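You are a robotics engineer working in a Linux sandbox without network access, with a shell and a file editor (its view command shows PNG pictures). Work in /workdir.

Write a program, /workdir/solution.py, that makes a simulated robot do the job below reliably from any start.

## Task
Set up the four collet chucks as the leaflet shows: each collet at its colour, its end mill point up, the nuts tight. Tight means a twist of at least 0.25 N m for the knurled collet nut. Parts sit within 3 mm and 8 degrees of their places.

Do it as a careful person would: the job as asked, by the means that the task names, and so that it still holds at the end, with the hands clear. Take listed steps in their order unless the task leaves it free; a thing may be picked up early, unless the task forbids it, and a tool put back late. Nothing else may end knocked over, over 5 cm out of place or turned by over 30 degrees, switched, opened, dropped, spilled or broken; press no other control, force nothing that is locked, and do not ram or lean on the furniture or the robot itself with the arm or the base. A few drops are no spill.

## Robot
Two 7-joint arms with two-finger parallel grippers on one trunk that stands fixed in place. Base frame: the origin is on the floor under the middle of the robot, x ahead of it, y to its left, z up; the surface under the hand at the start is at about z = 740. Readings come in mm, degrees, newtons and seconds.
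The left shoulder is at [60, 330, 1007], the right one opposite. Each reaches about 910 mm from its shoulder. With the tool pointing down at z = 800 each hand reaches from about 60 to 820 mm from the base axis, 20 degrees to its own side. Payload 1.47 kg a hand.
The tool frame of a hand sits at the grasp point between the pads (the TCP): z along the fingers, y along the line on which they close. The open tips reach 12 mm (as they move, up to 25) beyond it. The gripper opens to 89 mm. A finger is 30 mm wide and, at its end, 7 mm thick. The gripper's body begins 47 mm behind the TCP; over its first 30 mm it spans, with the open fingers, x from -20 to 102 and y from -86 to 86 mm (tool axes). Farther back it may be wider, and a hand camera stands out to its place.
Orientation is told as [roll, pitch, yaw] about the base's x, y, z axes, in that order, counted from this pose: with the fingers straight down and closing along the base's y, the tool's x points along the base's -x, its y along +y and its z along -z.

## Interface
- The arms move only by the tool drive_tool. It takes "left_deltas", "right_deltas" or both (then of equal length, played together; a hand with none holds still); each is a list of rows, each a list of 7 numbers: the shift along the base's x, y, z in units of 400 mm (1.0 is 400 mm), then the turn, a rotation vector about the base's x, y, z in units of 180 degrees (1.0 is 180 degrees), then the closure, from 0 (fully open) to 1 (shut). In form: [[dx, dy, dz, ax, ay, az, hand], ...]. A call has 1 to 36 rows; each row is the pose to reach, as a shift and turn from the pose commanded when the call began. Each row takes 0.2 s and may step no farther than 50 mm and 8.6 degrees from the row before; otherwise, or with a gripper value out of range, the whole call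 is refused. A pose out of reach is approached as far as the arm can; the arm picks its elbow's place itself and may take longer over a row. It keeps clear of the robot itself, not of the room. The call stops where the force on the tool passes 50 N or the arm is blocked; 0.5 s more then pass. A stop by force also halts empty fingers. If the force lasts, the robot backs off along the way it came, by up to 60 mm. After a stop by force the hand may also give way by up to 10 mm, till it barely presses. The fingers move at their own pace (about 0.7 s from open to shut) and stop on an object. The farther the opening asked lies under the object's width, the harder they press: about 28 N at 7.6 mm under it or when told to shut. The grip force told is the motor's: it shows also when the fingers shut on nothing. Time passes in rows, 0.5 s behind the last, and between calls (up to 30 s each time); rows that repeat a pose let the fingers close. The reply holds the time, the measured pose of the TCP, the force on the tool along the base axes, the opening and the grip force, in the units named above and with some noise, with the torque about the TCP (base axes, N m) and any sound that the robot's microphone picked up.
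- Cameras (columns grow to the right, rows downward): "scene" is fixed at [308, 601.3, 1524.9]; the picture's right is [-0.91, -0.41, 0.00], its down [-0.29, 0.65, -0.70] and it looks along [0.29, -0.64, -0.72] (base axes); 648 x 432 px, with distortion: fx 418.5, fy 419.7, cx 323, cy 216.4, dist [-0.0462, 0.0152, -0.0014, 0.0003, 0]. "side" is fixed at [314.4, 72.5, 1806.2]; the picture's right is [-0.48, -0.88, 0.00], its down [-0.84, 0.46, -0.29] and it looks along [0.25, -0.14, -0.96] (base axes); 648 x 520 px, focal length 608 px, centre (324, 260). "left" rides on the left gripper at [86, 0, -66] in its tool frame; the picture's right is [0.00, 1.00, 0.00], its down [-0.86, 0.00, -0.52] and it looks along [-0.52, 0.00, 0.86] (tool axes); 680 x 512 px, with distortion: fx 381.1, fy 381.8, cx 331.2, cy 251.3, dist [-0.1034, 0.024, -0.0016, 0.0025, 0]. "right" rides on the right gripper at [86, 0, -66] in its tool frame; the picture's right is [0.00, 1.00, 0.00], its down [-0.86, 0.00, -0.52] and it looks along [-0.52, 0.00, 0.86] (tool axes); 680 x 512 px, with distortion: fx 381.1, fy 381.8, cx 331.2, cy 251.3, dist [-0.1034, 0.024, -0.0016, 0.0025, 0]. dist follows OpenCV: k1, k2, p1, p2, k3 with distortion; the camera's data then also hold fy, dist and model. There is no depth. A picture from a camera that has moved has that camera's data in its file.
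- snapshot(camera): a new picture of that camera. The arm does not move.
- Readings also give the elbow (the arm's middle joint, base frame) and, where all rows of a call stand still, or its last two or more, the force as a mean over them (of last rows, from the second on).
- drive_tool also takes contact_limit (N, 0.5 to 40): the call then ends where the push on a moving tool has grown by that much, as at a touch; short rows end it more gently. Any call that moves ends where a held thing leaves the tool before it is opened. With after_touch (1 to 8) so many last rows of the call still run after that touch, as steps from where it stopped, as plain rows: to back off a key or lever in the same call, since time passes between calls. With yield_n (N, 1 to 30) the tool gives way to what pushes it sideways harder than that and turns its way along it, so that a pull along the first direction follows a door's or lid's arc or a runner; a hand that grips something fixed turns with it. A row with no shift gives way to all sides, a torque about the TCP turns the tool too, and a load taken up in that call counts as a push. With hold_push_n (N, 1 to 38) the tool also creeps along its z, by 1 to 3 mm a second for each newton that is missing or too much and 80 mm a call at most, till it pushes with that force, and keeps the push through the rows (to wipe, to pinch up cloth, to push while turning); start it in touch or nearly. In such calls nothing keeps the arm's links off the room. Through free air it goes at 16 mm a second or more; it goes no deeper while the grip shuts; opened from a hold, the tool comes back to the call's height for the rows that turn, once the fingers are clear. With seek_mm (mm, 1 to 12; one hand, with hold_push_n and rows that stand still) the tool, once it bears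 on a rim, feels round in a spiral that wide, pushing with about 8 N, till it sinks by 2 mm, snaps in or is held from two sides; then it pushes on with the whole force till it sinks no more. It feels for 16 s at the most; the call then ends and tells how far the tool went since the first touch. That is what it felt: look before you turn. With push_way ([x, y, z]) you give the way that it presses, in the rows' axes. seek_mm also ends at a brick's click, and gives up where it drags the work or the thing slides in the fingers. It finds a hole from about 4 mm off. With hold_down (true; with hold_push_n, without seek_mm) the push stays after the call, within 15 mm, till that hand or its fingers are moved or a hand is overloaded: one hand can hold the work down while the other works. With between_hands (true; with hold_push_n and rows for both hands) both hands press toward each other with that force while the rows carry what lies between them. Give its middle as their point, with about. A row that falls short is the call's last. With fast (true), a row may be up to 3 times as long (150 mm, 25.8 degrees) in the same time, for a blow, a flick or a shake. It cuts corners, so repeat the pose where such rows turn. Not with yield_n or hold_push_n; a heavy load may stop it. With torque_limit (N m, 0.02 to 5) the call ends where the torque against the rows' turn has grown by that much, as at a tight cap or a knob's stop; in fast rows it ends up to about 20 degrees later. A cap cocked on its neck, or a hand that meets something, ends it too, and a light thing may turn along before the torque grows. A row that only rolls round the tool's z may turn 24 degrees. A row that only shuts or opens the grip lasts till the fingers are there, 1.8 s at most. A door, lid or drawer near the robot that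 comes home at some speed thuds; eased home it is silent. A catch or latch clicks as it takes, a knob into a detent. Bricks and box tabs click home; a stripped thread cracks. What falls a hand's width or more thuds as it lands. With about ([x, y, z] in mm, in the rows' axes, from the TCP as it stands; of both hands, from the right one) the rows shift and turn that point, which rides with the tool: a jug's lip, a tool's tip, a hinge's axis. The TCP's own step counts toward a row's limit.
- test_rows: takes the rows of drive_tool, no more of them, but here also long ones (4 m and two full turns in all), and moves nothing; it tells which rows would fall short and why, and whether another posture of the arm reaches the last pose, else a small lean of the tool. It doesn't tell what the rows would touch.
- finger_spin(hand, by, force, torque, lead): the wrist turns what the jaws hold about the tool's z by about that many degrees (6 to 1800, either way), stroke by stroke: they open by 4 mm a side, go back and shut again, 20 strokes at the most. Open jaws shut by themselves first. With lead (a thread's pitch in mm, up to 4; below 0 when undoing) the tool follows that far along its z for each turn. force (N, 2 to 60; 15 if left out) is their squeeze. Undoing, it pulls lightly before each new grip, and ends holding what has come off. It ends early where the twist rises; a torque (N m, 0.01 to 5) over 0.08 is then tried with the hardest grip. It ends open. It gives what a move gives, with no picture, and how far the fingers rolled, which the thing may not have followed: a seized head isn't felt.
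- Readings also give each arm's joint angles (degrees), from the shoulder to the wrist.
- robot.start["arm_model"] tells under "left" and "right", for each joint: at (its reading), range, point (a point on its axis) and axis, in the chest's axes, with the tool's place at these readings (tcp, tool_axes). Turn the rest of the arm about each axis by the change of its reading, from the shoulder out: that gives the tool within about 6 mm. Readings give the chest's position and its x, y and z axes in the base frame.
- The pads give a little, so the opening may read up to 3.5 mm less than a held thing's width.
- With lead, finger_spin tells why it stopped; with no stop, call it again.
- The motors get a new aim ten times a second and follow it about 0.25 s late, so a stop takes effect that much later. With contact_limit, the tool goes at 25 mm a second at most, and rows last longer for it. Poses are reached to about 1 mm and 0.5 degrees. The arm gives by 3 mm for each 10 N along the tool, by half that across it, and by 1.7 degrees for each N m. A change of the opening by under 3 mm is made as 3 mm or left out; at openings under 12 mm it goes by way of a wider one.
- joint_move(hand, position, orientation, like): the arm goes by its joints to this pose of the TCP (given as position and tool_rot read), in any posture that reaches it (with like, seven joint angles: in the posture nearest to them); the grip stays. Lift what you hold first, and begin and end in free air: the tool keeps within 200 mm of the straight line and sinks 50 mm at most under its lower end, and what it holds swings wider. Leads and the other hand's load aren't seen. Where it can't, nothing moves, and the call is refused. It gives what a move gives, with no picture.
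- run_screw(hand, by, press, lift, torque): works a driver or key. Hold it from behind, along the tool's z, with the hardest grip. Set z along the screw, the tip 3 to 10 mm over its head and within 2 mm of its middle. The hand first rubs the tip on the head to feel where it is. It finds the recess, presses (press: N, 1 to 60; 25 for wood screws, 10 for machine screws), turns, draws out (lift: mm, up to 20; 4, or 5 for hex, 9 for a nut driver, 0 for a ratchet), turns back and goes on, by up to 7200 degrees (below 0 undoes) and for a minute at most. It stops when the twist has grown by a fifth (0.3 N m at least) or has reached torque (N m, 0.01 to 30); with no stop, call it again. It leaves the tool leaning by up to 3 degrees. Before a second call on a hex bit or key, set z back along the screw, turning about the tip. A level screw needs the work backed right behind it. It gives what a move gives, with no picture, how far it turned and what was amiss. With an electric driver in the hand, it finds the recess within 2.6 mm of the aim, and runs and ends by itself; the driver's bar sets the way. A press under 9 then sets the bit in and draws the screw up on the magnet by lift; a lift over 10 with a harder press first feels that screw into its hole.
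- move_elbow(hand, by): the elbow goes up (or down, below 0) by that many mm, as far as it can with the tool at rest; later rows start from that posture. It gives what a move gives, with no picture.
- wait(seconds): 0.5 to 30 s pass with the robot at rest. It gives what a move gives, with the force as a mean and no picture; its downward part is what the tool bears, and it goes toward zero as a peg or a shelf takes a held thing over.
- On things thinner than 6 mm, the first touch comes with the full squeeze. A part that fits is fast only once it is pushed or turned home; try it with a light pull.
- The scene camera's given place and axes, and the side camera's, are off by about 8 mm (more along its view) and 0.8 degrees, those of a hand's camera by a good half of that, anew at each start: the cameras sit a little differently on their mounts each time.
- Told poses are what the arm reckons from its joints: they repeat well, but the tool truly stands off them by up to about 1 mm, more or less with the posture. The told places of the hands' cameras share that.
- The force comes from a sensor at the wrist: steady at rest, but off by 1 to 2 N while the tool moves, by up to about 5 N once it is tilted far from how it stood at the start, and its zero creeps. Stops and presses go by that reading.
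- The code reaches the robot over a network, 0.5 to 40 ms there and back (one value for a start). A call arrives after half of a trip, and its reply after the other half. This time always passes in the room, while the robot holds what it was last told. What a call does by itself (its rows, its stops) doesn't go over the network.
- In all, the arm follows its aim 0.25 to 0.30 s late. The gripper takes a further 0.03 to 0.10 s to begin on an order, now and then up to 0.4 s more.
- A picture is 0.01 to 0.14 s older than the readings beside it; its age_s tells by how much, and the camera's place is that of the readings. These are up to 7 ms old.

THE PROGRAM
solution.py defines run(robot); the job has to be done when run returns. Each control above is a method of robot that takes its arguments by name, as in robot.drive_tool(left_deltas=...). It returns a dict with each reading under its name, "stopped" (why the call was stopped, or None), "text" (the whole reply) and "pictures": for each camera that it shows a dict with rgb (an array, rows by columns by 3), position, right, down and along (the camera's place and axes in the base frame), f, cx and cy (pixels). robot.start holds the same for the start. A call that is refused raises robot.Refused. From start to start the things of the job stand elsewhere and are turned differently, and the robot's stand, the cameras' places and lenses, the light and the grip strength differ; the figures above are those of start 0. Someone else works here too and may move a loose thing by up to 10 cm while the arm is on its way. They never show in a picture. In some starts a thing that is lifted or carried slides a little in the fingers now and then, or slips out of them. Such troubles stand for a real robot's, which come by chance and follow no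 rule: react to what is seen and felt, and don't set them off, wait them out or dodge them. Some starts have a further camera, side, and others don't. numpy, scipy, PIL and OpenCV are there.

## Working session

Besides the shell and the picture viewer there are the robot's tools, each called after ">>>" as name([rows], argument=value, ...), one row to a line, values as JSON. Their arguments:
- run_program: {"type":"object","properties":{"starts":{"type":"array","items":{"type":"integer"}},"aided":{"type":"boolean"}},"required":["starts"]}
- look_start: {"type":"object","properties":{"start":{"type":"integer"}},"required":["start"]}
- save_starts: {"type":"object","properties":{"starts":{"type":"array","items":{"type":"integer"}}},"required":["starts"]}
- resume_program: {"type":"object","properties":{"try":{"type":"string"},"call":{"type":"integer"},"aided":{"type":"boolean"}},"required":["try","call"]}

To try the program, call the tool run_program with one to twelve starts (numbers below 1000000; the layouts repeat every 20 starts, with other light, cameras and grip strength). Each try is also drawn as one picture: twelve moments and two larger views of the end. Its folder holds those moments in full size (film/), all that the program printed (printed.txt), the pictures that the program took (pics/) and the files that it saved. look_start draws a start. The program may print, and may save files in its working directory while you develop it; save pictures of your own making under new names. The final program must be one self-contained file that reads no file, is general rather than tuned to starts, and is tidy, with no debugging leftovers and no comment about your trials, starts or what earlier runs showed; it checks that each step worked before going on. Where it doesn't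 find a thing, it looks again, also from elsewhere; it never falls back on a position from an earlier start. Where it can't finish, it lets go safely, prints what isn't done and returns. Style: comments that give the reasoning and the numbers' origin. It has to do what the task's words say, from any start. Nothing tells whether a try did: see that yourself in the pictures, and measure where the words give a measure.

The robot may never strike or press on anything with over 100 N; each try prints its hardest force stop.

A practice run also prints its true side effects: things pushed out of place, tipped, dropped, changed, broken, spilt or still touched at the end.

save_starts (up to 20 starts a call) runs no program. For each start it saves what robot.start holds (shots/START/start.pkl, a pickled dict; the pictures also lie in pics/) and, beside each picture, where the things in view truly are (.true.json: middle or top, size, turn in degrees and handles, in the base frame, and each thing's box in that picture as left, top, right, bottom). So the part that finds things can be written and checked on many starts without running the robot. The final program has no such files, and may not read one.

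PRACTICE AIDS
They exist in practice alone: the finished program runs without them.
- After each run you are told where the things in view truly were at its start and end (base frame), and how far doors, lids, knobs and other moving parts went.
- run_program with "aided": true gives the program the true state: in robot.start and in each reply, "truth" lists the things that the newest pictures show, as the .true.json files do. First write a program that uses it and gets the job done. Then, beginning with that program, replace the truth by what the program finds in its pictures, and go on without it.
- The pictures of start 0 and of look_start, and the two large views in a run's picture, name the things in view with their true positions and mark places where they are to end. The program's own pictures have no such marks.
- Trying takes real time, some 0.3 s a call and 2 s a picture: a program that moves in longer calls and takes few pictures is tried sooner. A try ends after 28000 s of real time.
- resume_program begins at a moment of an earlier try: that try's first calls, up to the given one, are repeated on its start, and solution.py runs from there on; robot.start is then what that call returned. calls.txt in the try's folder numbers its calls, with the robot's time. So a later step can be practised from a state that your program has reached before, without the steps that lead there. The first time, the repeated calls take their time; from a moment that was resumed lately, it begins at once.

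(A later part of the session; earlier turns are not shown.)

```bash
cd /workdir && cat src/f_bench.py
```

```text
# ---------------------------------------------------------------- the bench and all that is on it

KINDS = ("chuck", "collet", "mill", "nut")   # in the leaflet's order
# Height of each part's foot when it is fitted, and how deep it stands in a fixture's holes.
SEATS = {"chuck": 754.0, "collet": 833.0, "mill": 833.0, "nut": 850.0}
NUT_ON_THREAD = 4.0   # a nut that is set on and not yet turned stands this much higher
UNTURNED = {"chuck": (0, KEY_HEIGHT), "collet": (0,), "mill": (0,), "nut": (NUT_ON_THREAD,)}
HOLE_DEPTH = {("tray", "collet"): 10, ("tray", "mill"): 10, ("rack", "chuck"): 48, ("block", "chuck"): 48}
TRAY_COLUMNS, TRAY_ROWS, RACK_PITCH = (-102, -34, 34, 102), {"mill": 62, "collet": 2, "nut": 64}, 40


def part_name(kind, socket):
    return f"{COLOURS[socket]} {kind}" if kind in ("collet", "mill") else kind


class Bench:
    CELL = 4.0

    def __init__(self):
        self.shapes = make_shapes()
        self.fixtures, self.parts, self.ghosts = {}, [], []
        self.grid = area_grid(self.CELL)
        self.low, self.high = np.array([250.0, -515.0]), np.array([950.0, 515.0])   # cautious bounds till it is measured
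        self.mat = np.zeros(self.grid.shape[:2], bool)
        self.leaflet = np.zeros(self.grid.shape[:2], np.float32)

    def cell(self, points):
        index = np.round((points[..., :2] - AREA[0]) / self.CELL).astype(int)
        return tuple(np.clip(index[..., k], 0, self.mat.shape[k] - 1) for k in (0, 1))

    def inside(self, points, margin=0.0):
        return np.all((points[..., :2] > self.low + margin) & (points[..., :2] < self.high - margin), axis=-1)

    def measure(self, views):
        """The bench reaches as far as its green mat. The leaflet is the large pale patch on it."""
        self.veil(views)
        plane = self.grid + UP * TABLE
        mat, pale, count = np.zeros((3, *self.mat.shape))
        for view in views:
            pixels = view.project(plane)
            seen = view.shows(plane, pixels)
            mat, count = mat + seen * view.pick(view.likeness("mat"), pixels), count + seen
            pale = np.maximum(pale, seen * view.pick(view.likeness("bright"), pixels))
        self.mat = mat > 150 * np.maximum(count, 1)
        wide = ndimage.binary_opening(self.mat, np.ones((9, 9)))
        if wide.sum() < 10000:
            raise Trouble("the bench isn't in view")
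        inside = self.grid[np.ix_(wide.sum(axis=1) > 60, wide.sum(axis=0) > 15)][..., :2]
        self.low, self.high = inside[0, 0], np.array([self.high[0], inside[-1, -1, 1]])   # its back is out of reach
        paper = ndimage.binary_closing((pale > 100) & ~self.mat & self.inside(self.grid), np.ones((5, 5)))
        paper = ndimage.binary_dilation(ndimage.binary_opening(paper, np.ones((9, 25))), np.ones((5, 9)))
        # It leans back from its lower edge by 20 degrees or more, and is about 300 mm high.
        behind = np.cumsum(np.maximum.accumulate(paper, axis=0), axis=0) * self.CELL
        self.leaflet = np.minimum(behind / math.tan(math.radians(20)), 320).astype(np.float32)

    def locate(self, name, views):
        """Find a fixture, where it was or anywhere else; gives the share of its edges that was found."""
        guesses = [guess for guess in (self.fixtures.get(name), find_fixture(name, views)) if guess]
        if not guesses:
            return 0.0
        for view in views:
            view.hide_behind([])
        shares = [guess.fit(views, (10, 6, 3, 2)) for guess in guesses]
        self.fixtures[name] = guesses[int(np.argmax(shares))]
        self.follow_block()
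        return max(shares)

    def support(self, points, kind=None, upright=False):
        """Height of what lies under each point; an upright part may stand deeper, in a hole."""
        level = np.full(points.shape[:-1], TABLE)
        for name, fixture in self.fixtures.items():
            local = np.abs(fixture.local(points))
            over = (local[..., 0] < fixture.length) & (local[..., 1] < fixture.width)
            if name == "block":
                level[(local[..., 0] < BLOCK_PLATE[0]) & (local[..., 1] < BLOCK_PLATE[1])] = BLOCK_PLATE[2]
            if name == "rack":   # open underneath
                over &= points[..., 2] > fixture.top - 25
            level = np.where(over, fixture.top - HOLE_DEPTH.get((name, kind), 0) * upright, level)
        return level

    def holder(self, part):
        """The fixture that a part stands in or lies on, if any."""
        for fixture in self.fixtures.values():
            x, y, z = fixture.local(part.middle())
            if abs(x) < fixture.length and abs(y) < fixture.width and z > -10:
                return fixture
        return None

    def way_out(self, part):
        """The level shift along its axis that brings a lying part out from under the rack's top."""
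        rack, points = self.fixtures.get("rack"), part.surface()
        if not rack or self.holder(part) or abs(part.axis[2]) > 0.7:
            return np.zeros(3)
        shifts = (distance * sign * unit(flat(part.axis)) for distance in range(0, 200, 5) for sign in (1, -1))
        return next((shift for shift in shifts if not np.all(np.abs(rack.local(points + shift)[:, :2]) < [rack.length + 5, rack.width + 5], axis=1).any()),
                    np.zeros(3))

    def track(self, fixture, views):
        """Correct a fixture's pose, and that of all it carries, from close by. Gives the share of its edges that
        was found where it should be, or None if too little of it is in view."""
        points = fixture.place(fixture.edges[:, :3])
        if sum(view.shows(points).sum() for view in views) < 35:
            return None
        before, riders = fixture.pose, [(part, fixture.local(part.foot)) for part in self.parts if self.holder(part) is fixture]
        share = fixture.fit(views, (8, 5, 3, 2), [1, 1, 15])   # a close view of one end tells little about the yaw
        if share < 0.4 or np.abs(fixture.place(fixture.edges[:, :3]) - points).max() > 7:
            fixture.pose = before
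            return 0.0
        for part, local in riders:
            part.foot = fixture.place(local)
        return share

    def fitted(self, socket=None):
        return [part for part in self.parts if part.socket is not None and socket in (None, part.socket)]

    def seat(self, kind, socket):
        return at_height(self.fixtures["block"].socket(socket), SEATS[kind])

    def follow_block(self):
        for part in self.fitted():
            part.foot = at_height(self.seat(part.shape.kind, part.socket), part.foot[2])

    def missing(self):
        return Counter(part_name(kind, socket) for kind in KINDS for socket in range(4)) - Counter(part.name for part in self.parts)

    def veil(self, views, others=(), but=None):
        """Tell the views what is hidden in them: by the fixtures' tops, the fitted parts but one, and these others."""
        solids = [fixture.corners() for fixture in self.fixtures.values()]
        for part in [*(part for part in self.fitted() if part is not but), *others]:
            points = part.surface()
            # A chuck is far from convex, so it goes in as its nose and its flange.
            solids += [points[part.shape.radius_at((points - part.foot) @ part.axis) > 20], points[(points - part.foot) @ part.axis > 66]] \
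                if part.shape.kind == "chuck" else [points]
        for view in views:
            view.hide_behind(solids)

    def unexplained(self, view, with_block):
        """The view's cover, widened by all that is known: what lies beyond the bench, the leaflet, the parts, the block."""
        bare = np.uint8(255) * (self.inside(self.grid, 6) & (self.leaflet == 0))
        bare = cv2.warpPerspective(bare, view.plane(AREA[0], TABLE, self.CELL), view.free.shape[::-1], flags=cv2.INTER_NEAREST)
        known = [part.surface() for part in self.parts]
        if with_block:
            block = self.fixtures["block"]
            for a, b, top in ((block.length, block.width, block.top), BLOCK_PLATE):
                known.append(block.place(box_corners((-a - 2, -b - 2, TABLE - block.top), (a + 2, b + 2, top + 2 - block.top))))
        for points in known:
            view.paint(bare, points, 0)
        return np.maximum(view.cover, 255 - bare)

    def rate(self, shape, views, feet, axes, blur=1.0):
        """A mark for each pose of a loose part, about 0.5 to 1 for a true one: sunk into something it loses much, afloat a little."""
        middles, upright = feet + axes * shape.length / 2, np.abs(axes[:, 2]) > 0.96
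        under = middles[:, 2] - shape.rest_height(axes)
        gap = under - self.support(middles, shape.kind, upright)
        afloat = np.minimum(np.abs(gap), np.abs(under - self.support(middles)))
        return shape.rate(views, feet, axes, blur) - 0.02 * np.maximum(-gap - 3, 0) - 0.005 * np.clip(afloat - 3, 0, 30)

    def judge(self, part, views):
        part.score = float(self.rate(part.shape, views, part.foot[None], part.axis[None])[0])
        return part.score

    def slide(self, part, views, reach, directions=(AHEAD, LEFT)):
        """Shift a part along these directions, by up to reach, to where it matches the views best; gives its mark there."""
        directions = np.array(directions)
        shifts = np.array(list(itertools.product(np.arange(-reach, reach + 0.1, 1.5), repeat=len(directions)))) @ directions
        marks = part.shape.rate(views, part.foot + shifts, np.tile(part.axis, (len(shifts), 1)), 2.0)
        part.foot = part.foot + shifts[np.argmax(marks - 0.004 * np.linalg.norm(shifts, axis=1))]
        part.fit(views, (3, 2, 1.5), np.c_[3.3 * directions, 0 * directions])
        return float(part.shape.rate(views, part.foot[None], part.axis[None], 1.0)[0])

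    def search(self, name, views, spot, height):
        """The likeliest pose of a part whose axis, at this height over its foot, passes the spot.
        Guesses at every attitude climb side by side, and the weaker ones drop out round by round."""
        shape, rng = self.shapes[name], np.random.default_rng(0)
        z = np.linspace(-0.99, 0.99, 60)
        axes = np.vstack([ring(z, np.sqrt(1 - z * z), 2.4 * np.arange(60)), ring(0, 1, np.radians(np.arange(0, 360, 6))), [UP] * 10, [-UP] * 6])
        points = np.tile(spot, (len(axes), 1))
        resting = self.support(spot) + shape.rest_height(axes) + (height - shape.length / 2) * axes[:, 2]
        points[::2, 2] = resting[::2]
        lever = max(height, shape.length - height, 25)
        for tries, shift, tilt, blur, keep in ((10, 4, 0, 3.0, 36), (20, 3, 3, 3.0, 16), (32, 1.8, 1.8, 1.0, 8), (40, 1, 1, 1.0, 3)):
            noise = rng.normal(size=(len(axes), tries, 7))
            noise[:, 0] = 0
            new_axes = unit(axes[:, None] + noise[..., :3] * tilt / lever)
            new_points = points[:, None] + shift * (noise[..., 3:6] + noise[..., 6:] * axes[:, None] * lever / 35)
            score = self.rate(shape, views, (new_points - height * new_axes).reshape(-1, 3), new_axes.reshape(-1, 3), blur).reshape(-1, tries)
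            kept = np.argsort(-score.max(axis=1))[:keep]
            axes, points = (array[kept, score.argmax(axis=1)[kept]] for array in (new_axes, new_points))
        parts = [Part(name, shape, point - height * axis, axis) for point, axis in zip(points, axes)]
        for part in parts:
            part.fit(views, (3, 2, 1.5))
        return self.settled(max(parts, key=lambda part: self.judge(part, views)), views)

    def settled(self, part, views):
        """Pictures leave height and tilt loose; if resting squarely on its support fits about as well, the part does that."""
        shape, middle, standing = part.shape, part.middle(), abs(part.axis[2]) > 0.8
        rise = np.sign(part.axis[2]) if standing else shape.lying_rise
        level = float(self.support(middle))
        if abs(part.axis[2] - rise) > 0.35 or not standing and self.support(np.array([part.foot, part.at(shape.length)])).max() > level:
            return part
        axis = math.sqrt(1 - rise ** 2) * heading(bearing(part.axis)) + rise * UP
        guesses = [part.moved(at_height(middle, z + shape.rest_height(axis)) - axis * shape.length / 2, axis)
                   for z in {level, float(self.support(middle, shape.kind, standing))}]
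        for guess in guesses:
            self.slide(guess, views, 6)
            guess.fit(views, (3, 2, 1.5), np.diag([3.3, 3.3, 0, 0, 0, 10])[[0, 1, 5]])
        best = max(guesses, key=lambda guess: self.judge(guess, views))
        return best if best.score > part.score - 0.06 else part

    def standing(self, name, views, feet):
        """Guesses for a part that stands upright at about one of these places."""
        guesses = []
        for foot in feet:
            part = Part(name, self.shapes[name], foot, UP)
            good = best_views(views, part.at(0.7 * part.shape.length))
            if good:
                part.score = self.slide(part, good, 3)
                guesses.append(part)
        return guesses

    def homes(self, kind):
        """The places where parts of a kind are kept. The tray's outline doesn't tell which way round it stands."""
        holder, holes = ("rack", itertools.product((-RACK_PITCH, RACK_PITCH), repeat=2)) if kind == "chuck" \
            else ("tray", itertools.product(TRAY_COLUMNS, (-TRAY_ROWS[kind], TRAY_ROWS[kind])))
        return [self.fixtures[holder].place([x, y, -HOLE_DEPTH.get((holder, kind), 0)]) for x, y in holes if holder in self.fixtures]

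    def open_seats(self, kind):
        """The places on the block where a part of this kind would come to rest if it were let go over them."""
        return [self.seat(kind, socket) + rise * UP for socket in range(4) if len(self.fitted(socket)) == KINDS.index(kind)
                for rise in UNTURNED[kind]]

    def strays(self, views, low, high, with_block, count):
        """Guesses for the missing parts, from the clearest few patches of their markers that nothing known explains."""
        covers, volumes, guesses = [self.unexplained(view, with_block) for view in views], {}, []
        for name, number in self.missing().items():
            for colour, height, radius in self.shapes[name].markers:
                if colour not in volumes:
                    volumes[colour] = colour_volume(views, covers, colour, low, high)
                spots = marker_spots(volumes[colour], radius, low)
                spots = spots[(self.leaflet[self.cell(spots + 10 * AHEAD)] == 0) & (spots[:, 2] > self.support(spots) + 1)]
                for spot in spots[:count + number - 1]:
                    good = best_views(views, spot)
                    if good:
                        guesses.append(self.search(name, good, spot, height))
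        return guesses

    def adopt(self, guesses, least):
        """Take the best guesses as the missing parts, if they reach the least mark and are in no other's place."""
        # A stray chuck shows the slots that its outline lacks, which costs it some of its mark. What once proved false counts less.
        marks = [guess.score + 0.12 * (guess.name == "chuck" and not guess.sure)
                 - 0.2 * sum(ghost.name == guess.name and ghost.overlaps(guess) for ghost in self.ghosts) for guess in guesses]
        for mark, guess in sorted(zip(marks, guesses), key=lambda pair: -pair[0]):
            if mark > least and self.missing()[guess.name] and self.inside(guess.middle()) \
                    and not any(guess.overlaps(part) for part in self.parts):
                self.parts.append(guess)

    def take_stock(self, views, near=None, reach=60.0):
        """Forget the loose parts that the views show (near a place, if one is given), and find all missing ones afresh."""
        self.veil(views)
        low, high = self.low, self.high
        if near is not None:
            low, high = np.maximum(low, near[:2] - reach), np.minimum(high, near[:2] + reach)
        else:
            self.parts = [part for part in self.parts if part.socket is not None or len(best_views(views, part.middle())) < 2]

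        def standing(places):
            return [guess for name in self.missing() for guess in self.standing(
                name, views, [foot for foot in places(self.shapes[name].kind) if np.all((foot[:2] > low) & (foot[:2] < high))])]

        stored = standing(self.homes)
        for guess in stored:
            guess.sure = True
        self.adopt(stored, 0.3)   # an empty hole gets 0.2
        # What is clear is taken first, as each part found makes the fainter ones stand out.
        guesses = standing(self.open_seats)
        for with_block, count, least in ((True, 4, 0.6), (True, 6, 0.5), (False, 6, 0.25)):
            if self.missing():
                guesses += self.strays(views, low, high, with_block, count if near is None else 2)
                self.adopt(guesses, least)
```

```bash
cd /workdir && cat src/g_plan.py
```

```text
# ---------------------------------------------------------------- planning

# A tool pose (p, R), the place above it where the hand comes in, and the arm's posture there.
# Costs are in one currency: a millimetre of lacking clearance is worth about one.
Stance = namedtuple("Stance", "cost p R above q", defaults=(None,))

# How far over its seat a part may be let go: by then its socket guides it.
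SLACK = {"chuck": 14.0, "collet": 12.0, "mill": 8.0, "nut": 6.0}
# A nut is turned with the tool upright, which at that height reaches 705 mm from its shoulder at full stretch.
COMFORT = 690.0
LEEWAY = 44.0   # the block may be drawn nearer by this much; the task allows 50 mm


class Grasp:
    """How a part sits in a hand: its foot and axis in the tool frame."""

    def __init__(self, part, foot, axis, width, opening):
        self.part, self.foot, self.axis, self.width, self.opening = part, foot, axis, width, opening

    def note(self, part, p, R):
        """Take over the pose of a part between the pads, which centre it and square it up."""
        axis = part.axis @ R
        self.axis = unit(axis * (LEFT if abs(axis[1]) > 0.8 else 1 - LEFT))
        self.foot = (part.middle() - p) @ R * (1 - LEFT) - self.axis * part.shape.length / 2

    def carried(self, p, R):
        return self.part.moved(p + R @ self.foot, R @ self.axis)

    def pose(self, foot, axis, closing):
        """The tool's pose with the part at this foot and axis, and the jaws closing along this direction."""
        R = frames_about(axis, closing).T @ frames_about(self.axis, LEFT)
        return foot - R @ self.foot, R

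    def lean(self):
        """The angle between the fingers and the part's axis; 0 from straight over its head."""
        return math.degrees(math.acos(np.clip(-self.axis[2], -1, 1)))

    def purchase(self, hold):
        """The length of the hold's band that lies well within the pads, which are 30 by 40 mm."""
        x, _, z = (self.foot + np.arange(hold.low + 0.5, hold.high)[:, None] * self.axis).T
        tip = tip_reach(self.width)
        return float(np.sum(ramp(np.minimum(15 - np.abs(x), np.minimum(tip - z, z - tip + 40)), 0.5, 2.5)))


def side_holds(part, lean):
    """Tool poses, each with a cost and its hold, that have the jaws across a part and the fingers
    at this angle to its axis (above 0: the camera toward its head)."""
    sin, cos = math.sin(math.radians(lean)), math.cos(math.radians(lean))
    axis, beyond = np.array([sin, 0, -cos]), np.array([math.copysign(1, sin) * cos, 0, abs(sin)])
    for rank, hold in enumerate(part.shape.holds):
        # The finger's corner goes as far as the hold allows, and a slanting finger crosses the axis.
        station = hold.lowest + 15 * abs(sin) if abs(lean) <= 90 else hold.highest - 15 * abs(sin)
        grasp = Grasp(part, tip_reach(hold.width) * UP - station * axis - 12 * abs(sin) * beyond, axis, hold.width, 0)
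        for angle in range(0, 360, 15):
            yield 8 * rank, hold, *grasp.pose(part.foot, part.axis, heading(angle) @ frames_about(part.axis, UP))


def end_holds(part):
    """The like with the jaws on a part's two ends, for one that has rolled against something."""
    hold = Hold(0, 14, part.shape.length, 0, 0)   # a pad need reach only just past the middle of an end
    if hold.width < FULL_OPENING - 5:
        for closing, lean, across in itertools.product((part.axis, -part.axis), (0, -6, 6, -15, 15, -30, 30, -45, 45), range(-18, 19)):
            R = turn(closing * lean) @ frames_about(closing, -UP)[[1, 2, 0]].T
            yield 0.05 * abs(lean) + 0.1 * abs(across), hold, part.middle() - R @ [across, 0, tip_reach(hold.width) - 10], R


def strain(q):
    """Cost of a posture: a swung elbow, a stretched arm, a twisted or straight wrist."""
    return 0.05 * abs(q[2]) + 0.2 * max(65 - q[3], 0) + 0.02 * abs(q[4]) + 0.1 * max(40 - abs(q[5]), 0) + 0.02 * max(abs(q[6]) - 60, 0)


class Room:
    """What the arms keep clear of: the bench's surfaces, and a cloud of points on all that stands on it."""

    FAR = 40.0   # gaps beyond this aren't measured

    def __init__(self, bench, without=None):
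        self.bench = bench
        leaflet = (bench.grid + UP * (TABLE + bench.leaflet[..., None]))[:, ::3][bench.leaflet[:, ::3] > 0]
        self.cloud = np.vstack([leaflet, *(fixture.rims() for fixture in bench.fixtures.values()),
                                *(part.surface() for part in bench.parts if part is not without)])

    def near(self, points, reach=FAR):
        high = self.cloud[self.cloud[:, 2] > points[:, 2].min() - reach]
        return high[np.all((high > points.min(0) - reach) & (high < points.max(0) + reach), axis=1)]

    def wall_gap(self, points):
        """A wall may stand at either end of the bench, with a window frame 30 mm proud of it higher up."""
        return np.min(np.minimum(points[:, 1] - self.bench.low[1], self.bench.high[1] - points[:, 1]) - 30 * ramp(points[:, 2], 900, 950))

    def floor_gap(self, points):
        return np.min(points[:, 2] - self.bench.support(points))

    def hand_gap(self, p, R, opening, cloud=None):
        low, high, corners = hand_boxes(opening)
        corners = corners.reshape(-1, 3) @ R.T + p
        local = ((self.near(corners) if cloud is None else cloud) - p) @ R
        return min(np.maximum(low[:, None] - local, local - high[:, None]).max(axis=2).min(initial=self.FAR), self.wall_gap(corners))

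    def hand_floor_gap(self, p, R, opening):
        return self.floor_gap(hand_boxes(opening)[2].reshape(-1, 3) @ R.T + p)

    def way_gap(self, p, R, way, opening):
        """The hand's least gap on its way in to a pose."""
        return min(self.hand_gap(p + way * rise, R, opening) for rise in (0, 8, 18, 30, 45, 65))

    def part_gap(self, part):
        return -part.depth_of(self.near(part.surface())).max(initial=-self.FAR)

    def link_gap(self, arm, q):
        links = arm.links(q)
        near = self.near(links, self.FAR + LINK_RADIUS)
        gap = np.linalg.norm(near - links[:, None], axis=2).min(initial=self.FAR + LINK_RADIUS)
        return min(gap - 15, self.floor_gap(links) - 15, self.wall_gap(links) - 12) - LINK_RADIUS - arm.caution

    def tool_gap(self, arm, p, R):
        """The gap of the hand as it is now, with its load, at this pose."""
        opening = round(arm.width)
        gap = min(self.hand_gap(p, R, opening), self.hand_floor_gap(p, R, opening))
        if arm.grasp:
            load = arm.grasp.carried(p, R)
            gap = min(gap, self.part_gap(load), self.floor_gap(load.surface()))
        return gap

    def best_stance(self, arm, stances, suits=None):
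        """The cheapest of the stances, with the strain of the arm counted in; None if the arm can take none."""
        best = None
        for stance in sorted(stances, key=lambda stance: stance.cost):
            if best and stance.cost > best.cost - 0.5:
                break
            for q in arm.postures(stance.above, stance.R):
                low = arm.posture(stance.p, stance.R, q)
                gap = -1 if low is None else min(self.link_gap(arm, q), self.link_gap(arm, low))
                if gap > 0 and (not suits or suits(stance, low)):
                    cost = stance.cost + max(strain(q), strain(low)) + 0.15 * max(20 - gap, 0) + 0.005 * np.abs(q - arm.q).max()
                    if not best or cost < best.cost:
                        best = stance._replace(cost=cost, q=q)
                    if gap > 10:
                        break
        return best

    def perches(self, arm, p, R, q, wish):
        """Stances over a pose, best about the wished rise, from which the arm may swing away; nearer the shoulder where need be."""
        inward, found = unit(flat(arm.shoulder - p)), []
        for rise in (0, 25, 50, 80, 120, 170, 230):
            for pull in (0, 0.4, 0.8):
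                above = p + rise * (UP + pull * inward)
                high = arm.posture(above, R, q)
                if high is not None and self.link_gap(arm, high) > min(self.link_gap(arm, q), 0) - 5:
                    gaps = [self.tool_gap(arm, p + (above - p) * share, R) for share in np.linspace(0, 1, 2 + rise // 15)]
                    if min(gaps) > min(gaps[0], 10) - 3:
                        found.append(Stance(abs(rise - wish) + 20 * max(24 - gaps[-1], 0), p, R, above, high))
                    break
        return found or [Stance(0, p, R, p, q)]

    def swing_clear(self, arm, a, b):
        """Whether the arm stays clear going straight from one set of joint angles to another."""
        sweep = np.abs(b - a) @ [12, 12, 7, 9, 4, 5, 2]   # about how many mm each joint's degree moves the hand
        gaps = np.array([(self.tool_gap(arm, *arm.forward(q)[:2]), self.link_gap(arm, q)) for q in (a, b)])
        least = np.minimum(gaps.min(axis=0) - 3, [18, -3])
        return all(self.tool_gap(arm, *arm.forward(q)[:2]) > least[0] and self.link_gap(arm, q) > least[1]
                   for q in np.linspace(a, b, 3 + int(sweep / 30))[1:-1])

    def route(self, arm, goal, refusals):
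        """A clear way to a stance: a perch to rise to, the postures to swing through, and a perch to come down from.
        It is as low as can be; where the robot has refused that, higher, and then roundabout."""
        wish = 80 * min(refusals, 2)
        pairs = sorted(itertools.product(self.perches(arm, arm.p, arm.R, arm.q, wish), self.perches(arm, goal.above, goal.R, goal.q, wish)),
                       key=lambda pair: pair[0].cost + pair[1].cost)
        for start, end in pairs if refusals < 3 else ():
            if self.swing_clear(arm, start.q, end.q):
                return start, [end.q], end
        # By way of a posture drawn at random, farther and farther off the straight way.
        rng = np.random.default_rng(refusals)
        for spread in np.linspace(8 + 3 * refusals, 40, 150):
            start, end = pairs[rng.integers(len(pairs))]
            via = np.clip((start.q + end.q) / 2 + spread * rng.normal(size=7), arm.limits[:, 0] + 15, arm.limits[:, 1] - 15)
            if via[3] > 45 and self.tool_gap(arm, *arm.forward(via)[:2]) > 24 and self.link_gap(arm, via) > 0 \
                    and self.swing_clear(arm, start.q, via) and self.swing_clear(arm, via, end.q):
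                return start, [via, end.q], end
        raise Trouble(f"the {arm.side} arm finds no clear way")

    def off_the_wall(self, arm):
        """The posture that the steepest way out leads to, for an arm that stands too near a wall."""
        def gap(q):
            return min(self.link_gap(arm, q), self.tool_gap(arm, *arm.forward(q)[:2]) - 20)

        q, steps = arm.q, np.c_[list(itertools.product((0, -2, 2), repeat=3)), np.zeros((27, 4))]
        for _ in range(30):
            if gap(q) < 0:
                q = max(q + steps, key=gap)
        return q

    def lookout(self, arm, target, distance, side, slant):
        """A stance whose camera looks at the target, from slant degrees off the vertical toward the bearing side.
        Where that can't be, the camera comes nearer to the middle of the arm's range."""
        wish = target + distance * (math.cos(math.radians(slant)) * UP + math.sin(math.radians(slant)) * heading(side))
        easy = np.array([500, 0.6 * arm.shoulder[1], 1040])
        for pull in (0, 0.12, 0.25, 0.4, 0.6, 0.8):
            eye, stances = wish + pull * (easy - wish), []
            for roll in range(-150, 181, 30):
                R = frames_about(unit(target - eye), heading(side - 90 + roll)).T @ CAMERA_AXES.T
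                p = eye - R @ CAMERA_PLACE
                if R[2, 2] < -0.4 and self.tool_gap(arm, p, R) > 25:
                    stances.append(Stance(0.07 * abs(roll), p, R, p))
            stance = self.best_stance(arm, stances)
            if stance:
                return stance
        return None

    def grasps(self, part, holds):
        """Those of the holds that there is room for, as stances, each with its grasp. The room is one without that part."""
        surface, found = part.surface(), []
        for cost, hold, p, R in holds:
            if R[2, 2] > -0.55 or abs(R[2, 1]) > 0.55:   # from above, with the jaws about level
                continue
            way = unit(UP - R[2, 1] * R[:, 1])
            # Only a thin end mill needs the tips right down on the bench.
            lack = max((0.5 if part.shape.kind == "mill" else 2.5) - self.hand_floor_gap(p, R, hold.width), 0) / way[2]
            for rise, spare in itertools.product((lack, lack + 3, lack + 7), (20, 11)):
                at, grasp = p + rise * way, Grasp(part, None, None, hold.width, min(hold.width + spare, FULL_OPENING))
                grasp.note(part, at, R)
                purchase = grasp.purchase(hold)
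                if purchase < 3.5 or self.hand_gap(at, R, hold.width, surface) < -2:
                    break
                if self.hand_floor_gap(at, R, grasp.opening) < 0.3:
                    continue
                gap = min(self.way_gap(at, R, way, grasp.opening), self.hand_gap(at, R, hold.width) + 2,
                          *(self.hand_gap(at + way * up, R, grasp.opening, surface) + 3 for up in (0, 15, 30)))
                if gap > 1.5:
                    flaws = max(8 - purchase, 0) + 1.5 * max(7 - gap, 0) + 2 * (spare < 20) + 12 * abs(R[2, 1])
                    found.append((Stance(cost + flaws, at, R, at + 50 * way), grasp))
                    if gap > 5:
                        break
        return found

    def fittings(self, grasp, socket):
        """Stances in which a grasp puts its part on its seat."""
        kind, block = grasp.part.shape.kind, self.bench.fixtures["block"]
        top = max([block.top + KEY_HEIGHT] + [part.at(part.shape.length)[2] for part in self.bench.fitted(socket)])
        stances = []
        for angle in range(0, 360, 15):
            p, R = grasp.pose(self.bench.seat(kind, socket), UP, heading(block.pose[2] + angle))
            loose = p + SLACK[kind] * UP
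            gap = min(self.way_gap(loose, R, UP, grasp.opening), self.hand_floor_gap(loose, R, grasp.width),
                      self.hand_gap(loose, R, grasp.width) + 8)
            if gap > 3 and R[2, 2] < 0.1:
                stances.append(Stance(max(12 - gap, 0), p, R, p + (top + 18 - SEATS[kind]) * UP))
        return stances

    @cached_property
    def spots(self):
        """Places of bare mat that both arms reach easily, the roomiest first."""
        bench = self.bench
        taken = ~bench.inside(bench.grid) | ~ndimage.binary_closing(bench.mat, np.ones((21, 21))) | (bench.support(bench.grid + UP * 900) > TABLE)
        taken[bench.cell(self.cloud)] = True
        room = ndimage.distance_transform_edt(~taken) * bench.CELL
        merit = np.minimum(room, 110) - 0.15 * np.linalg.norm(bench.grid - [400, 0, 0], axis=-1)
        spots = []
        for _ in range(4):
            spots.append(bench.grid[np.unravel_index(merit.argmax(), merit.shape)] + UP * TABLE)
            merit[np.linalg.norm(flat(spots[-1]) - bench.grid, axis=-1) < 70] = -np.inf
        return spots

    def set_downs(self, arm, grasp):
        """Stances that leave a grasp's part on the bench: standing if the grasp allows, else lying with its head to the arm,
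        and failing that in any way that brings it down low."""
        shape, stances = grasp.part.shape, []
        for rank, spot in enumerate(self.spots):
            attitudes = [(0, UP, heading(angle)) for angle in range(0, 360, 30) if shape.kind != "mill"]
            for angle in (0, -45, 45, -90, 90):
                head = heading(bearing(arm.shoulder - spot) + angle)
                attitudes += [(8 + 0.04 * abs(angle), head, np.cross(head, UP) * sign) for sign in (1, -1)]
            poses = [(cost, *grasp.pose(spot + shape.rest_height(axis) * UP - axis * shape.length / 2, axis, closing))
                     for cost, axis, closing in attitudes if grasp.axis[1] == 0]
            for yaw, lean in itertools.product(range(0, 360, 90), (0, -30, 30)):
                R = tool_axes(yaw, lean)
                load = grasp.carried(np.zeros(3), R)
                under = shape.rest_height(load.axis) - load.middle()[2]
                fall = max(-(hand_boxes(grasp.width)[2] @ R[2]).min() - under, 0)
                poses.append((25 + fall + 0.05 * abs(lean), spot + (under + fall) * UP, R))
            for cost, p, R in poses:
                if R[2, 2] < -0.55 and self.hand_floor_gap(p, R, grasp.width) > -3 \
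                        and min(self.way_gap(p, R, UP, grasp.opening), self.part_gap(grasp.carried(p, R))) > 12:
                    stances.append(Stance(cost + rank, p, R, p + 40 * UP))
        return stances

    def block_goals(self, arms, home):
        """Poses near its home to which the block can be dragged to bring its sockets nearer, the best first."""
        block = self.bench.fixtures["block"]
        others = [part.surface() for part in self.bench.parts if part.socket is None]
        others += [fixture.rims() for fixture in self.bench.fixtures.values() if fixture is not block]
        others = np.vstack([*others, self.bench.grid[self.bench.leaflet > 0][::5]])

        def gap(pose):
            local = np.abs((others - [*pose[:2], 0]) @ turn(UP * pose[2]))
            plate = block.place(box_corners((-BLOCK_PLATE[0], -BLOCK_PLATE[1], 0), (*BLOCK_PLATE[:2], 0)), pose)
            return min(np.max(local[:, :2] - BLOCK_PLATE[:2], axis=1).min(), plate[:, 0].min() - self.bench.low[0])

        moves = np.array([(*(length * heading(angle))[:2], yaw) for length in (LEEWAY / 2, 0.75 * LEEWAY, LEEWAY)
                          for angle in range(90, 271, 10) for yaw in range(-20, 21, 5)])
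        least, now, goals = min(gap(block.pose) - 1.5, 8), stretch(block, block.pose, arms), []
        for pose in home + moves:
            reach, move = stretch(block, pose, arms), pose - block.pose
            if reach < now - 4 and all(gap(block.pose + move * share) > least for share in np.linspace(0.1, 1, 6)):
                goals.append((max(reach, COMFORT - 30) + 0.1 * np.linalg.norm(move[:2]) + 3 * abs(move[2]) + max(25 - gap(pose), 0), pose))
        return [pose for _, pose in sorted(goals, key=lambda goal: goal[0])]

    def block_hold(self, arm, goal):
        """A stance with the jaws across the block's body, from which the arm can drag it to the goal."""
        block, stances = self.bench.fixtures["block"], []
        for station, flip, lean in itertools.product(range(-120, 121, 40), (0, 180), (0, 25, 45)):
            R = tool_axes(block.pose[2] + flip, lean)
            p = block.place([station, 0, -22])
            gap = min(self.way_gap(p, R, UP, FULL_OPENING), self.hand_floor_gap(p, R, 2 * block.width + 2))
            if gap > 3:
                stances.append(Stance(0.04 * abs(station) + 0.1 * lean + max(8 - gap, 0), p, R, p + 90 * UP))

        def suits(stance, q):
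            for p, R in dragged(block, stance.p, stance.R, goal, 6):
                turned, q = q[6], arm.posture(p, R, q)
                if q is None or abs(q[6] - turned) > 90 or self.link_gap(arm, q) < 0 or others.hand_gap(p, R, FULL_OPENING) < 5:
                    return False
            return True

        others = Room(self.bench)
        others.cloud = others.cloud[np.any(np.abs(block.local(others.cloud)[:, :2]) > np.add(BLOCK_PLATE[:2], 1), axis=1)]
        return self.best_stance(arm, stances, suits)


def stretch(block, pose, arms):
    """With the block at this pose: how far its least handy socket is from the nearer shoulder."""
    return max(min(np.linalg.norm(flat(block.place([x, 0, 0], pose) - arm.shoulder)) for arm in arms) for x in SOCKETS)


def dragged(block, p, R, goal, count):
    """The poses of a tool that holds the block on its way to the goal."""
    held = block.local(p)
    return [(block.place(held, pose), turn(UP * (pose[2] - block.pose[2])) @ R) for pose in np.linspace(block.pose, goal, count + 1)[1:]]
```

```bash
cd /workdir && sed -n 1,260p src/h_job.py
```

```text
# ---------------------------------------------------------------- the job

TIGHT = 0.5   # N m, twice what the task asks
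THREAD_PITCH = 1.5
# The push (N) at which a part counts as touching; the sensor errs by up to 2 N on the move.
TOUCH = {"chuck": 6.0, "collet": 4.0, "mill": 3.0, "nut": 4.0}


class Job:
    def __init__(self, robot):
        self.robot, self.bench = robot, Bench()
        self.arms = [Arm(robot, "left"), Arm(robot, "right")]
        self.parked, self.calibrated, self.tight = set(), set(), set()
        self.block_home = None
        self.misses = []    # stances in which a grasp has failed, so that the next try differs
        self.stale = True   # whether the bench has to be looked over before the next step

    # ------------------------------------------------------------ getting about

    def go(self, arm, stance, opening=None):
        """Bring the hand to where it comes in for a stance, with the other arm out of the way."""
        for other in self.arms:
            if other is not arm and other not in self.parked:
                self.park(other)
        self.travel(arm, stance, opening)

    def travel(self, arm, stance, opening=None):
        self.parked.discard(arm)
        for refusals in range(8):
            start, postures, end = Room(self.bench).route(arm, stance, refusals)
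            if np.linalg.norm(start.above - arm.p) > 5:
                arm.move(start.above)
            try:
                for q in postures:
                    arm.swing(q)
            except self.robot.Refused:
                others = list(arm.postures(stance.above, stance.R))
                if refusals and others:
                    stance = stance._replace(q=others[refusals % len(others)])
                continue
            if np.linalg.norm(end.above - stance.above) > 5 or opening not in (None, arm.opening):
                arm.move(stance.above, stance.R, opening)
            return
        raise Trouble(f"the robot refuses every way for the {arm.side} arm")

    def park(self, arm):
        """In front of its own shoulder, so high that the other arm passes underneath."""
        p = at_height(arm.shoulder + 240 * AHEAD, 1230)
        poses = [Stance(0, p + inward * arm.sense * LEFT, tool_axes(180), p + inward * arm.sense * LEFT) for inward in (0, 50, 100)]
        stance = Room(self.bench).best_stance(arm, poses)
        if not stance:
            raise Trouble(f"the {arm.side} arm has no room to wait")
        self.travel(arm, stance)
        self.parked.add(arm)

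    def shoot(self, arm):
        picture = self.robot.snapshot(camera=arm.side)["pictures"][arm.side]
        return View(picture, arm.mount, hand_boxes(round(arm.width))[2] @ arm.R.T + arm.p)

    def look(self, arm, sights):
        """Views of (target, distance, side, slant) sights; a side counts from the direction away from the shoulder."""
        views = []
        for target, distance, side, slant in sights:
            stance = Room(self.bench).lookout(arm, target, distance, bearing(target - arm.shoulder) + side, slant)
            if stance:
                self.go(arm, stance, None if arm.grasp else FULL_OPENING)
                views.append(self.shoot(arm))
        return views

    def nearest_arm(self, point):
        return min(self.arms, key=lambda arm: np.linalg.norm(arm.shoulder - point))

    # ------------------------------------------------------------ finding things

    def sweep(self, slant=0):
        """Views of the whole bench from 320 mm, each arm taking its own half."""
        places = ((450, 50), (640, 60), (650, 240), (650, 420), (600, 540), (450, 420), (450, 230))
        return [view for arm in sorted(self.arms, key=lambda arm: arm in self.parked)
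                for view in self.look(arm, [(np.array([x, -arm.sense * y, TABLE]), 320, 0, slant) for x, y in places])]

    def calibrate(self, arm):
        """Find how the arm's camera sits on its mount, from the block's edges as seen from five sides."""
        offset = self.bench.fixtures["block"].place([0, 0, 0]) - arm.shoulder
        target = at_height(arm.shoulder + offset * min(1, 620 / np.linalg.norm(flat(offset))), FIXTURES["block"][2])
        views = self.look(arm, [(target, distance, side, slant) for distance, side, slant in
                                ((230, -120, 26), (230, -60, 0), (260, 0, 30), (230, 60, 0), (230, 120, 26))])
        if len(views) < 4:
            raise Trouble(f"the {arm.side} camera can't get round the block")
        self.bench.locate("block", views)
        self.bench.veil(views)
        if self.bench.fixtures["block"].calibrate(views) < 0.5:
            arm.mount[:] = 0
            raise Trouble(f"the block's edges aren't clear to the {arm.side} camera")
        self.bench.follow_block()
        self.calibrated.add(arm)

    def survey(self, slant=0):
        """Look over the whole bench, and find the fixtures and the loose parts."""
        bench, views = self.bench, self.sweep(slant)
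        for name in FIXTURES:
            bench.locate(name, views)
        if not bench.mat.any():
            bench.measure(views)
        if "block" not in bench.fixtures:
            raise Trouble("the setting block isn't in view")
        if len(self.calibrated) < len(self.arms):
            for arm in sorted(self.arms, key=lambda arm: arm in self.parked):
                self.calibrate(arm)
            for name in FIXTURES:
                bench.locate(name, views)
        if "tray" in bench.fixtures and sum(part.shape.kind == "mill" for part in bench.fitted()) < 4:
            # From straight above, a standing end mill is a mere dot.
            middle = bench.fixtures["tray"].place([0, 0, 15])
            views += self.look(self.nearest_arm(middle), [(middle, 230, side, 30) for side in (-70, 70, 180)])
        bench.take_stock(views)

    def inspect(self, part):
        """Find out from three sides how a stray part lies, and whether it is there at all."""
        bench, spot = self.bench, part.middle()
        views = self.look(self.nearest_arm(spot), [(spot, 190, side, 28) for side in (-110, 0, 110)])
        bench.parts.remove(part)
        known = list(bench.parts)
        bench.take_stock(views, near=spot)
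        found = [new for new in bench.parts if new not in known and new.score > 0.42]
        for new in found:
            new.sure = True
        bench.parts = known + found
        if not any(new.name == part.name for new in found):
            bench.ghosts.append(part)

    # ------------------------------------------------------------ the block

    def bring_block(self):
        """Draw the block nearer if a socket is beyond both arms. It slides in the jaws on the way, so this may take a few goes."""
        block = self.bench.fixtures["block"]
        if self.block_home is None:
            self.block_home = block.pose
        for _ in range(5):
            if stretch(block, block.pose, self.arms) < COMFORT:
                return
            room = Room(self.bench)
            holds = ((goal, [(stance.cost + (arm in self.parked), arm, stance) for arm in self.arms
                             for stance in [room.block_hold(arm, goal)] if stance])
                     for goal in room.block_goals(self.arms, self.block_home)[:6])
            goal, choices = next(((goal, choices) for goal, choices in holds if choices), (None, None))
            if not choices:
                return
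            self.drag(*min(choices, key=lambda choice: choice[0])[1:], goal)
            block = self.bench.fixtures["block"]

    def drag(self, arm, stance, goal):
        block = self.bench.fixtures["block"]
        self.go(arm, stance, FULL_OPENING)
        self.check(block, [self.shoot(arm)])
        arm.move(stance.p + 45 * UP)
        self.close_on(arm, stance.p, 2 * block.width)
        start = arm.p
        held = block.local(start)
        length = np.linalg.norm(block.place(held, goal) - start) + 2 * abs(goal[2] - block.pose[2])
        arm.drive(dragged(block, arm.aim_p, arm.aim_R, goal, 2 + int(length / 6)))
        # The arm gives under the drag, so it is asked for the rest once more, and then relaxed before it lets go.
        arm.drive(arm.line(arm.aim_p + flat(block.place(held, goal) - arm.p), step=6))
        arm.drive(arm.line(arm.p, arm.R))
        block.pose = goal
        arm.move(opening=FULL_OPENING)
        arm.move(arm.aim_p + 90 * UP)
        if self.bench.locate("block", self.look(arm, [(block.place([0, 0, 0]), 250, side, 20) for side in (-100, 100)])) < 0.5:
            raise Trouble("the block isn't seen after the drag")

    def check(self, fixture, views, others=()):
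        """Make sure that a fixture still stands where it did, as far as the views can tell."""
        self.bench.veil(views, others)
        if self.bench.track(fixture, views) == 0:
            raise Trouble(f"the {fixture.name} isn't where it was")

    # ------------------------------------------------------------ taking a part

    def plan(self, part, socket):
        """The best arm, stance and grasp to take a part: such that it can be fitted to the socket,
        or, with no socket given, such that it can be set down on the bench in a better way."""
        room, best, endings = Room(self.bench, part), None, {}

        def ending(arm, grasp):
            key = (arm, *np.round(grasp.foot / 3), *np.round(10 * grasp.axis), grasp.opening)
            if key not in endings:
                endings[key] = room.best_stance(arm, room.set_downs(arm, grasp) if socket is None else room.fittings(grasp, socket))
            return endings[key]

        def repeats(stance):
            return sum(np.linalg.norm(stance.p - miss.p) < 12 and np.linalg.norm(turn_between(stance.R, miss.R)) < 25 for miss in self.misses)

        # Fingers along the axis hold best, and the camera sees more from the head's side.
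        if socket is None:
            families = [(0.02 * abs(lean) + 2 * (lean < 0), side_holds(part, lean)) for lean in range(-165, 181, 15)] + [(10, end_holds(part))]
        elif part.name == "chuck" and self.stands_in(part, socket):   # only an upright hand can turn it onto its keys
            families = [(0, side_holds(part, 0))]
        else:
            families = [(0.12 * abs(lean) + 2 * (lean < 0), side_holds(part, lean)) for lean in range(-90, 91, 15)]
        for penalty, holds in sorted(families, key=lambda family: family[0]):
            if best and penalty > best[0]:
                break
            options = room.grasps(part, holds)
            grasps = {id(stance.p): grasp for stance, grasp in options}
            stances = [stance._replace(cost=stance.cost + 12 * repeats(stance)) for stance, _ in options]
            for arm in self.arms:
                stance = room.best_stance(arm, stances, lambda stance, _: ending(arm, grasps[id(stance.p)]))
                if stance:
                    grasp = grasps[id(stance.p)]
                    cost = penalty + stance.cost + ending(arm, grasp).cost
                    if not best or cost < best[0]:
                        best = (cost, arm, stance, grasp)
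        return best and best[1:]

    def close_on(self, arm, p, width, grounded=False):
        """Come down to p and shut the jaws on something of this width; grounded, with the tips just off the bench."""
        came_from, lunge = arm.aim_p, (tip_reach(width) - tip_reach(arm.opening)) * grounded   # the tips advance as the jaws shut
        touched = arm.feel(p - (4 + lunge) * grounded * UP, 3.5)
        if arm.p[2] + lunge > p[2] + 4:
            arm.move(came_from)
            raise Trouble(f"the {arm.side} hand met something on its way in")
        if touched or grounded:
            arm.move(arm.p + (lunge + 0.6) * UP)
        arm.grip(0)
        # The pads give a little, but the end mills differ by only 2 mm.
        found, (under, over) = arm.width, (0.9, 0.9) if width < 15 else (3.5, 1.5)
        if not width - under < found < width + over:
            arm.grip(min(max(width, found) + 12, FULL_OPENING))
            arm.move(came_from)
            raise Misfit(f"the {arm.side} hand found {found:.1f} mm in place of {width:.1f}")

    def last_look(self, arm, part):
        """Someone may have moved the part, and the arm's small errors show from here."""
        bench, view, holder = self.bench, self.shoot(arm), self.bench.holder(part)
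        if holder:
            self.check(holder, [view])
        eye = view.pose()[0]
        bench.veil([view], [other for other in bench.parts if other.socket is None
                            and np.linalg.norm(other.middle() - eye) < np.linalg.norm(part.middle() - eye)])
        # One view shows a short part's place on its support; of others, only where they are across the view.
        squat = abs(part.axis[2]) > 0.99 and part.shape.kind != "mill"
        if np.mean(view.shows(part.surface())) > 0.4 and bench.slide(part, [view], 4.5, [AHEAD, LEFT] if squat else [unit(flat(arm.R[:, 1]))]) < 0.24:
            raise Trouble(f"the {part.name} isn't where it was")

    def take(self, arm, stance, grasp):
        bench, part = self.bench, grasp.part
        planned, holder = part.foot, bench.holder(part)
        self.misses.append(stance)   # till the jaws have shut on the part
        self.go(arm, stance, grasp.opening)
        self.last_look(arm, part)
        shift = part.foot - planned
        arm.move(stance.above + shift, stance.R)
        try:
            self.close_on(arm, stance.p + shift, grasp.width, Room(bench).hand_floor_gap(stance.p, stance.R, grasp.width) < 2)
        except Misfit:
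            bench.ghosts.append(part)
            raise
        self.misses.pop()
        grasp.note(part, arm.p, arm.R)
        bench.parts.remove(part)
```

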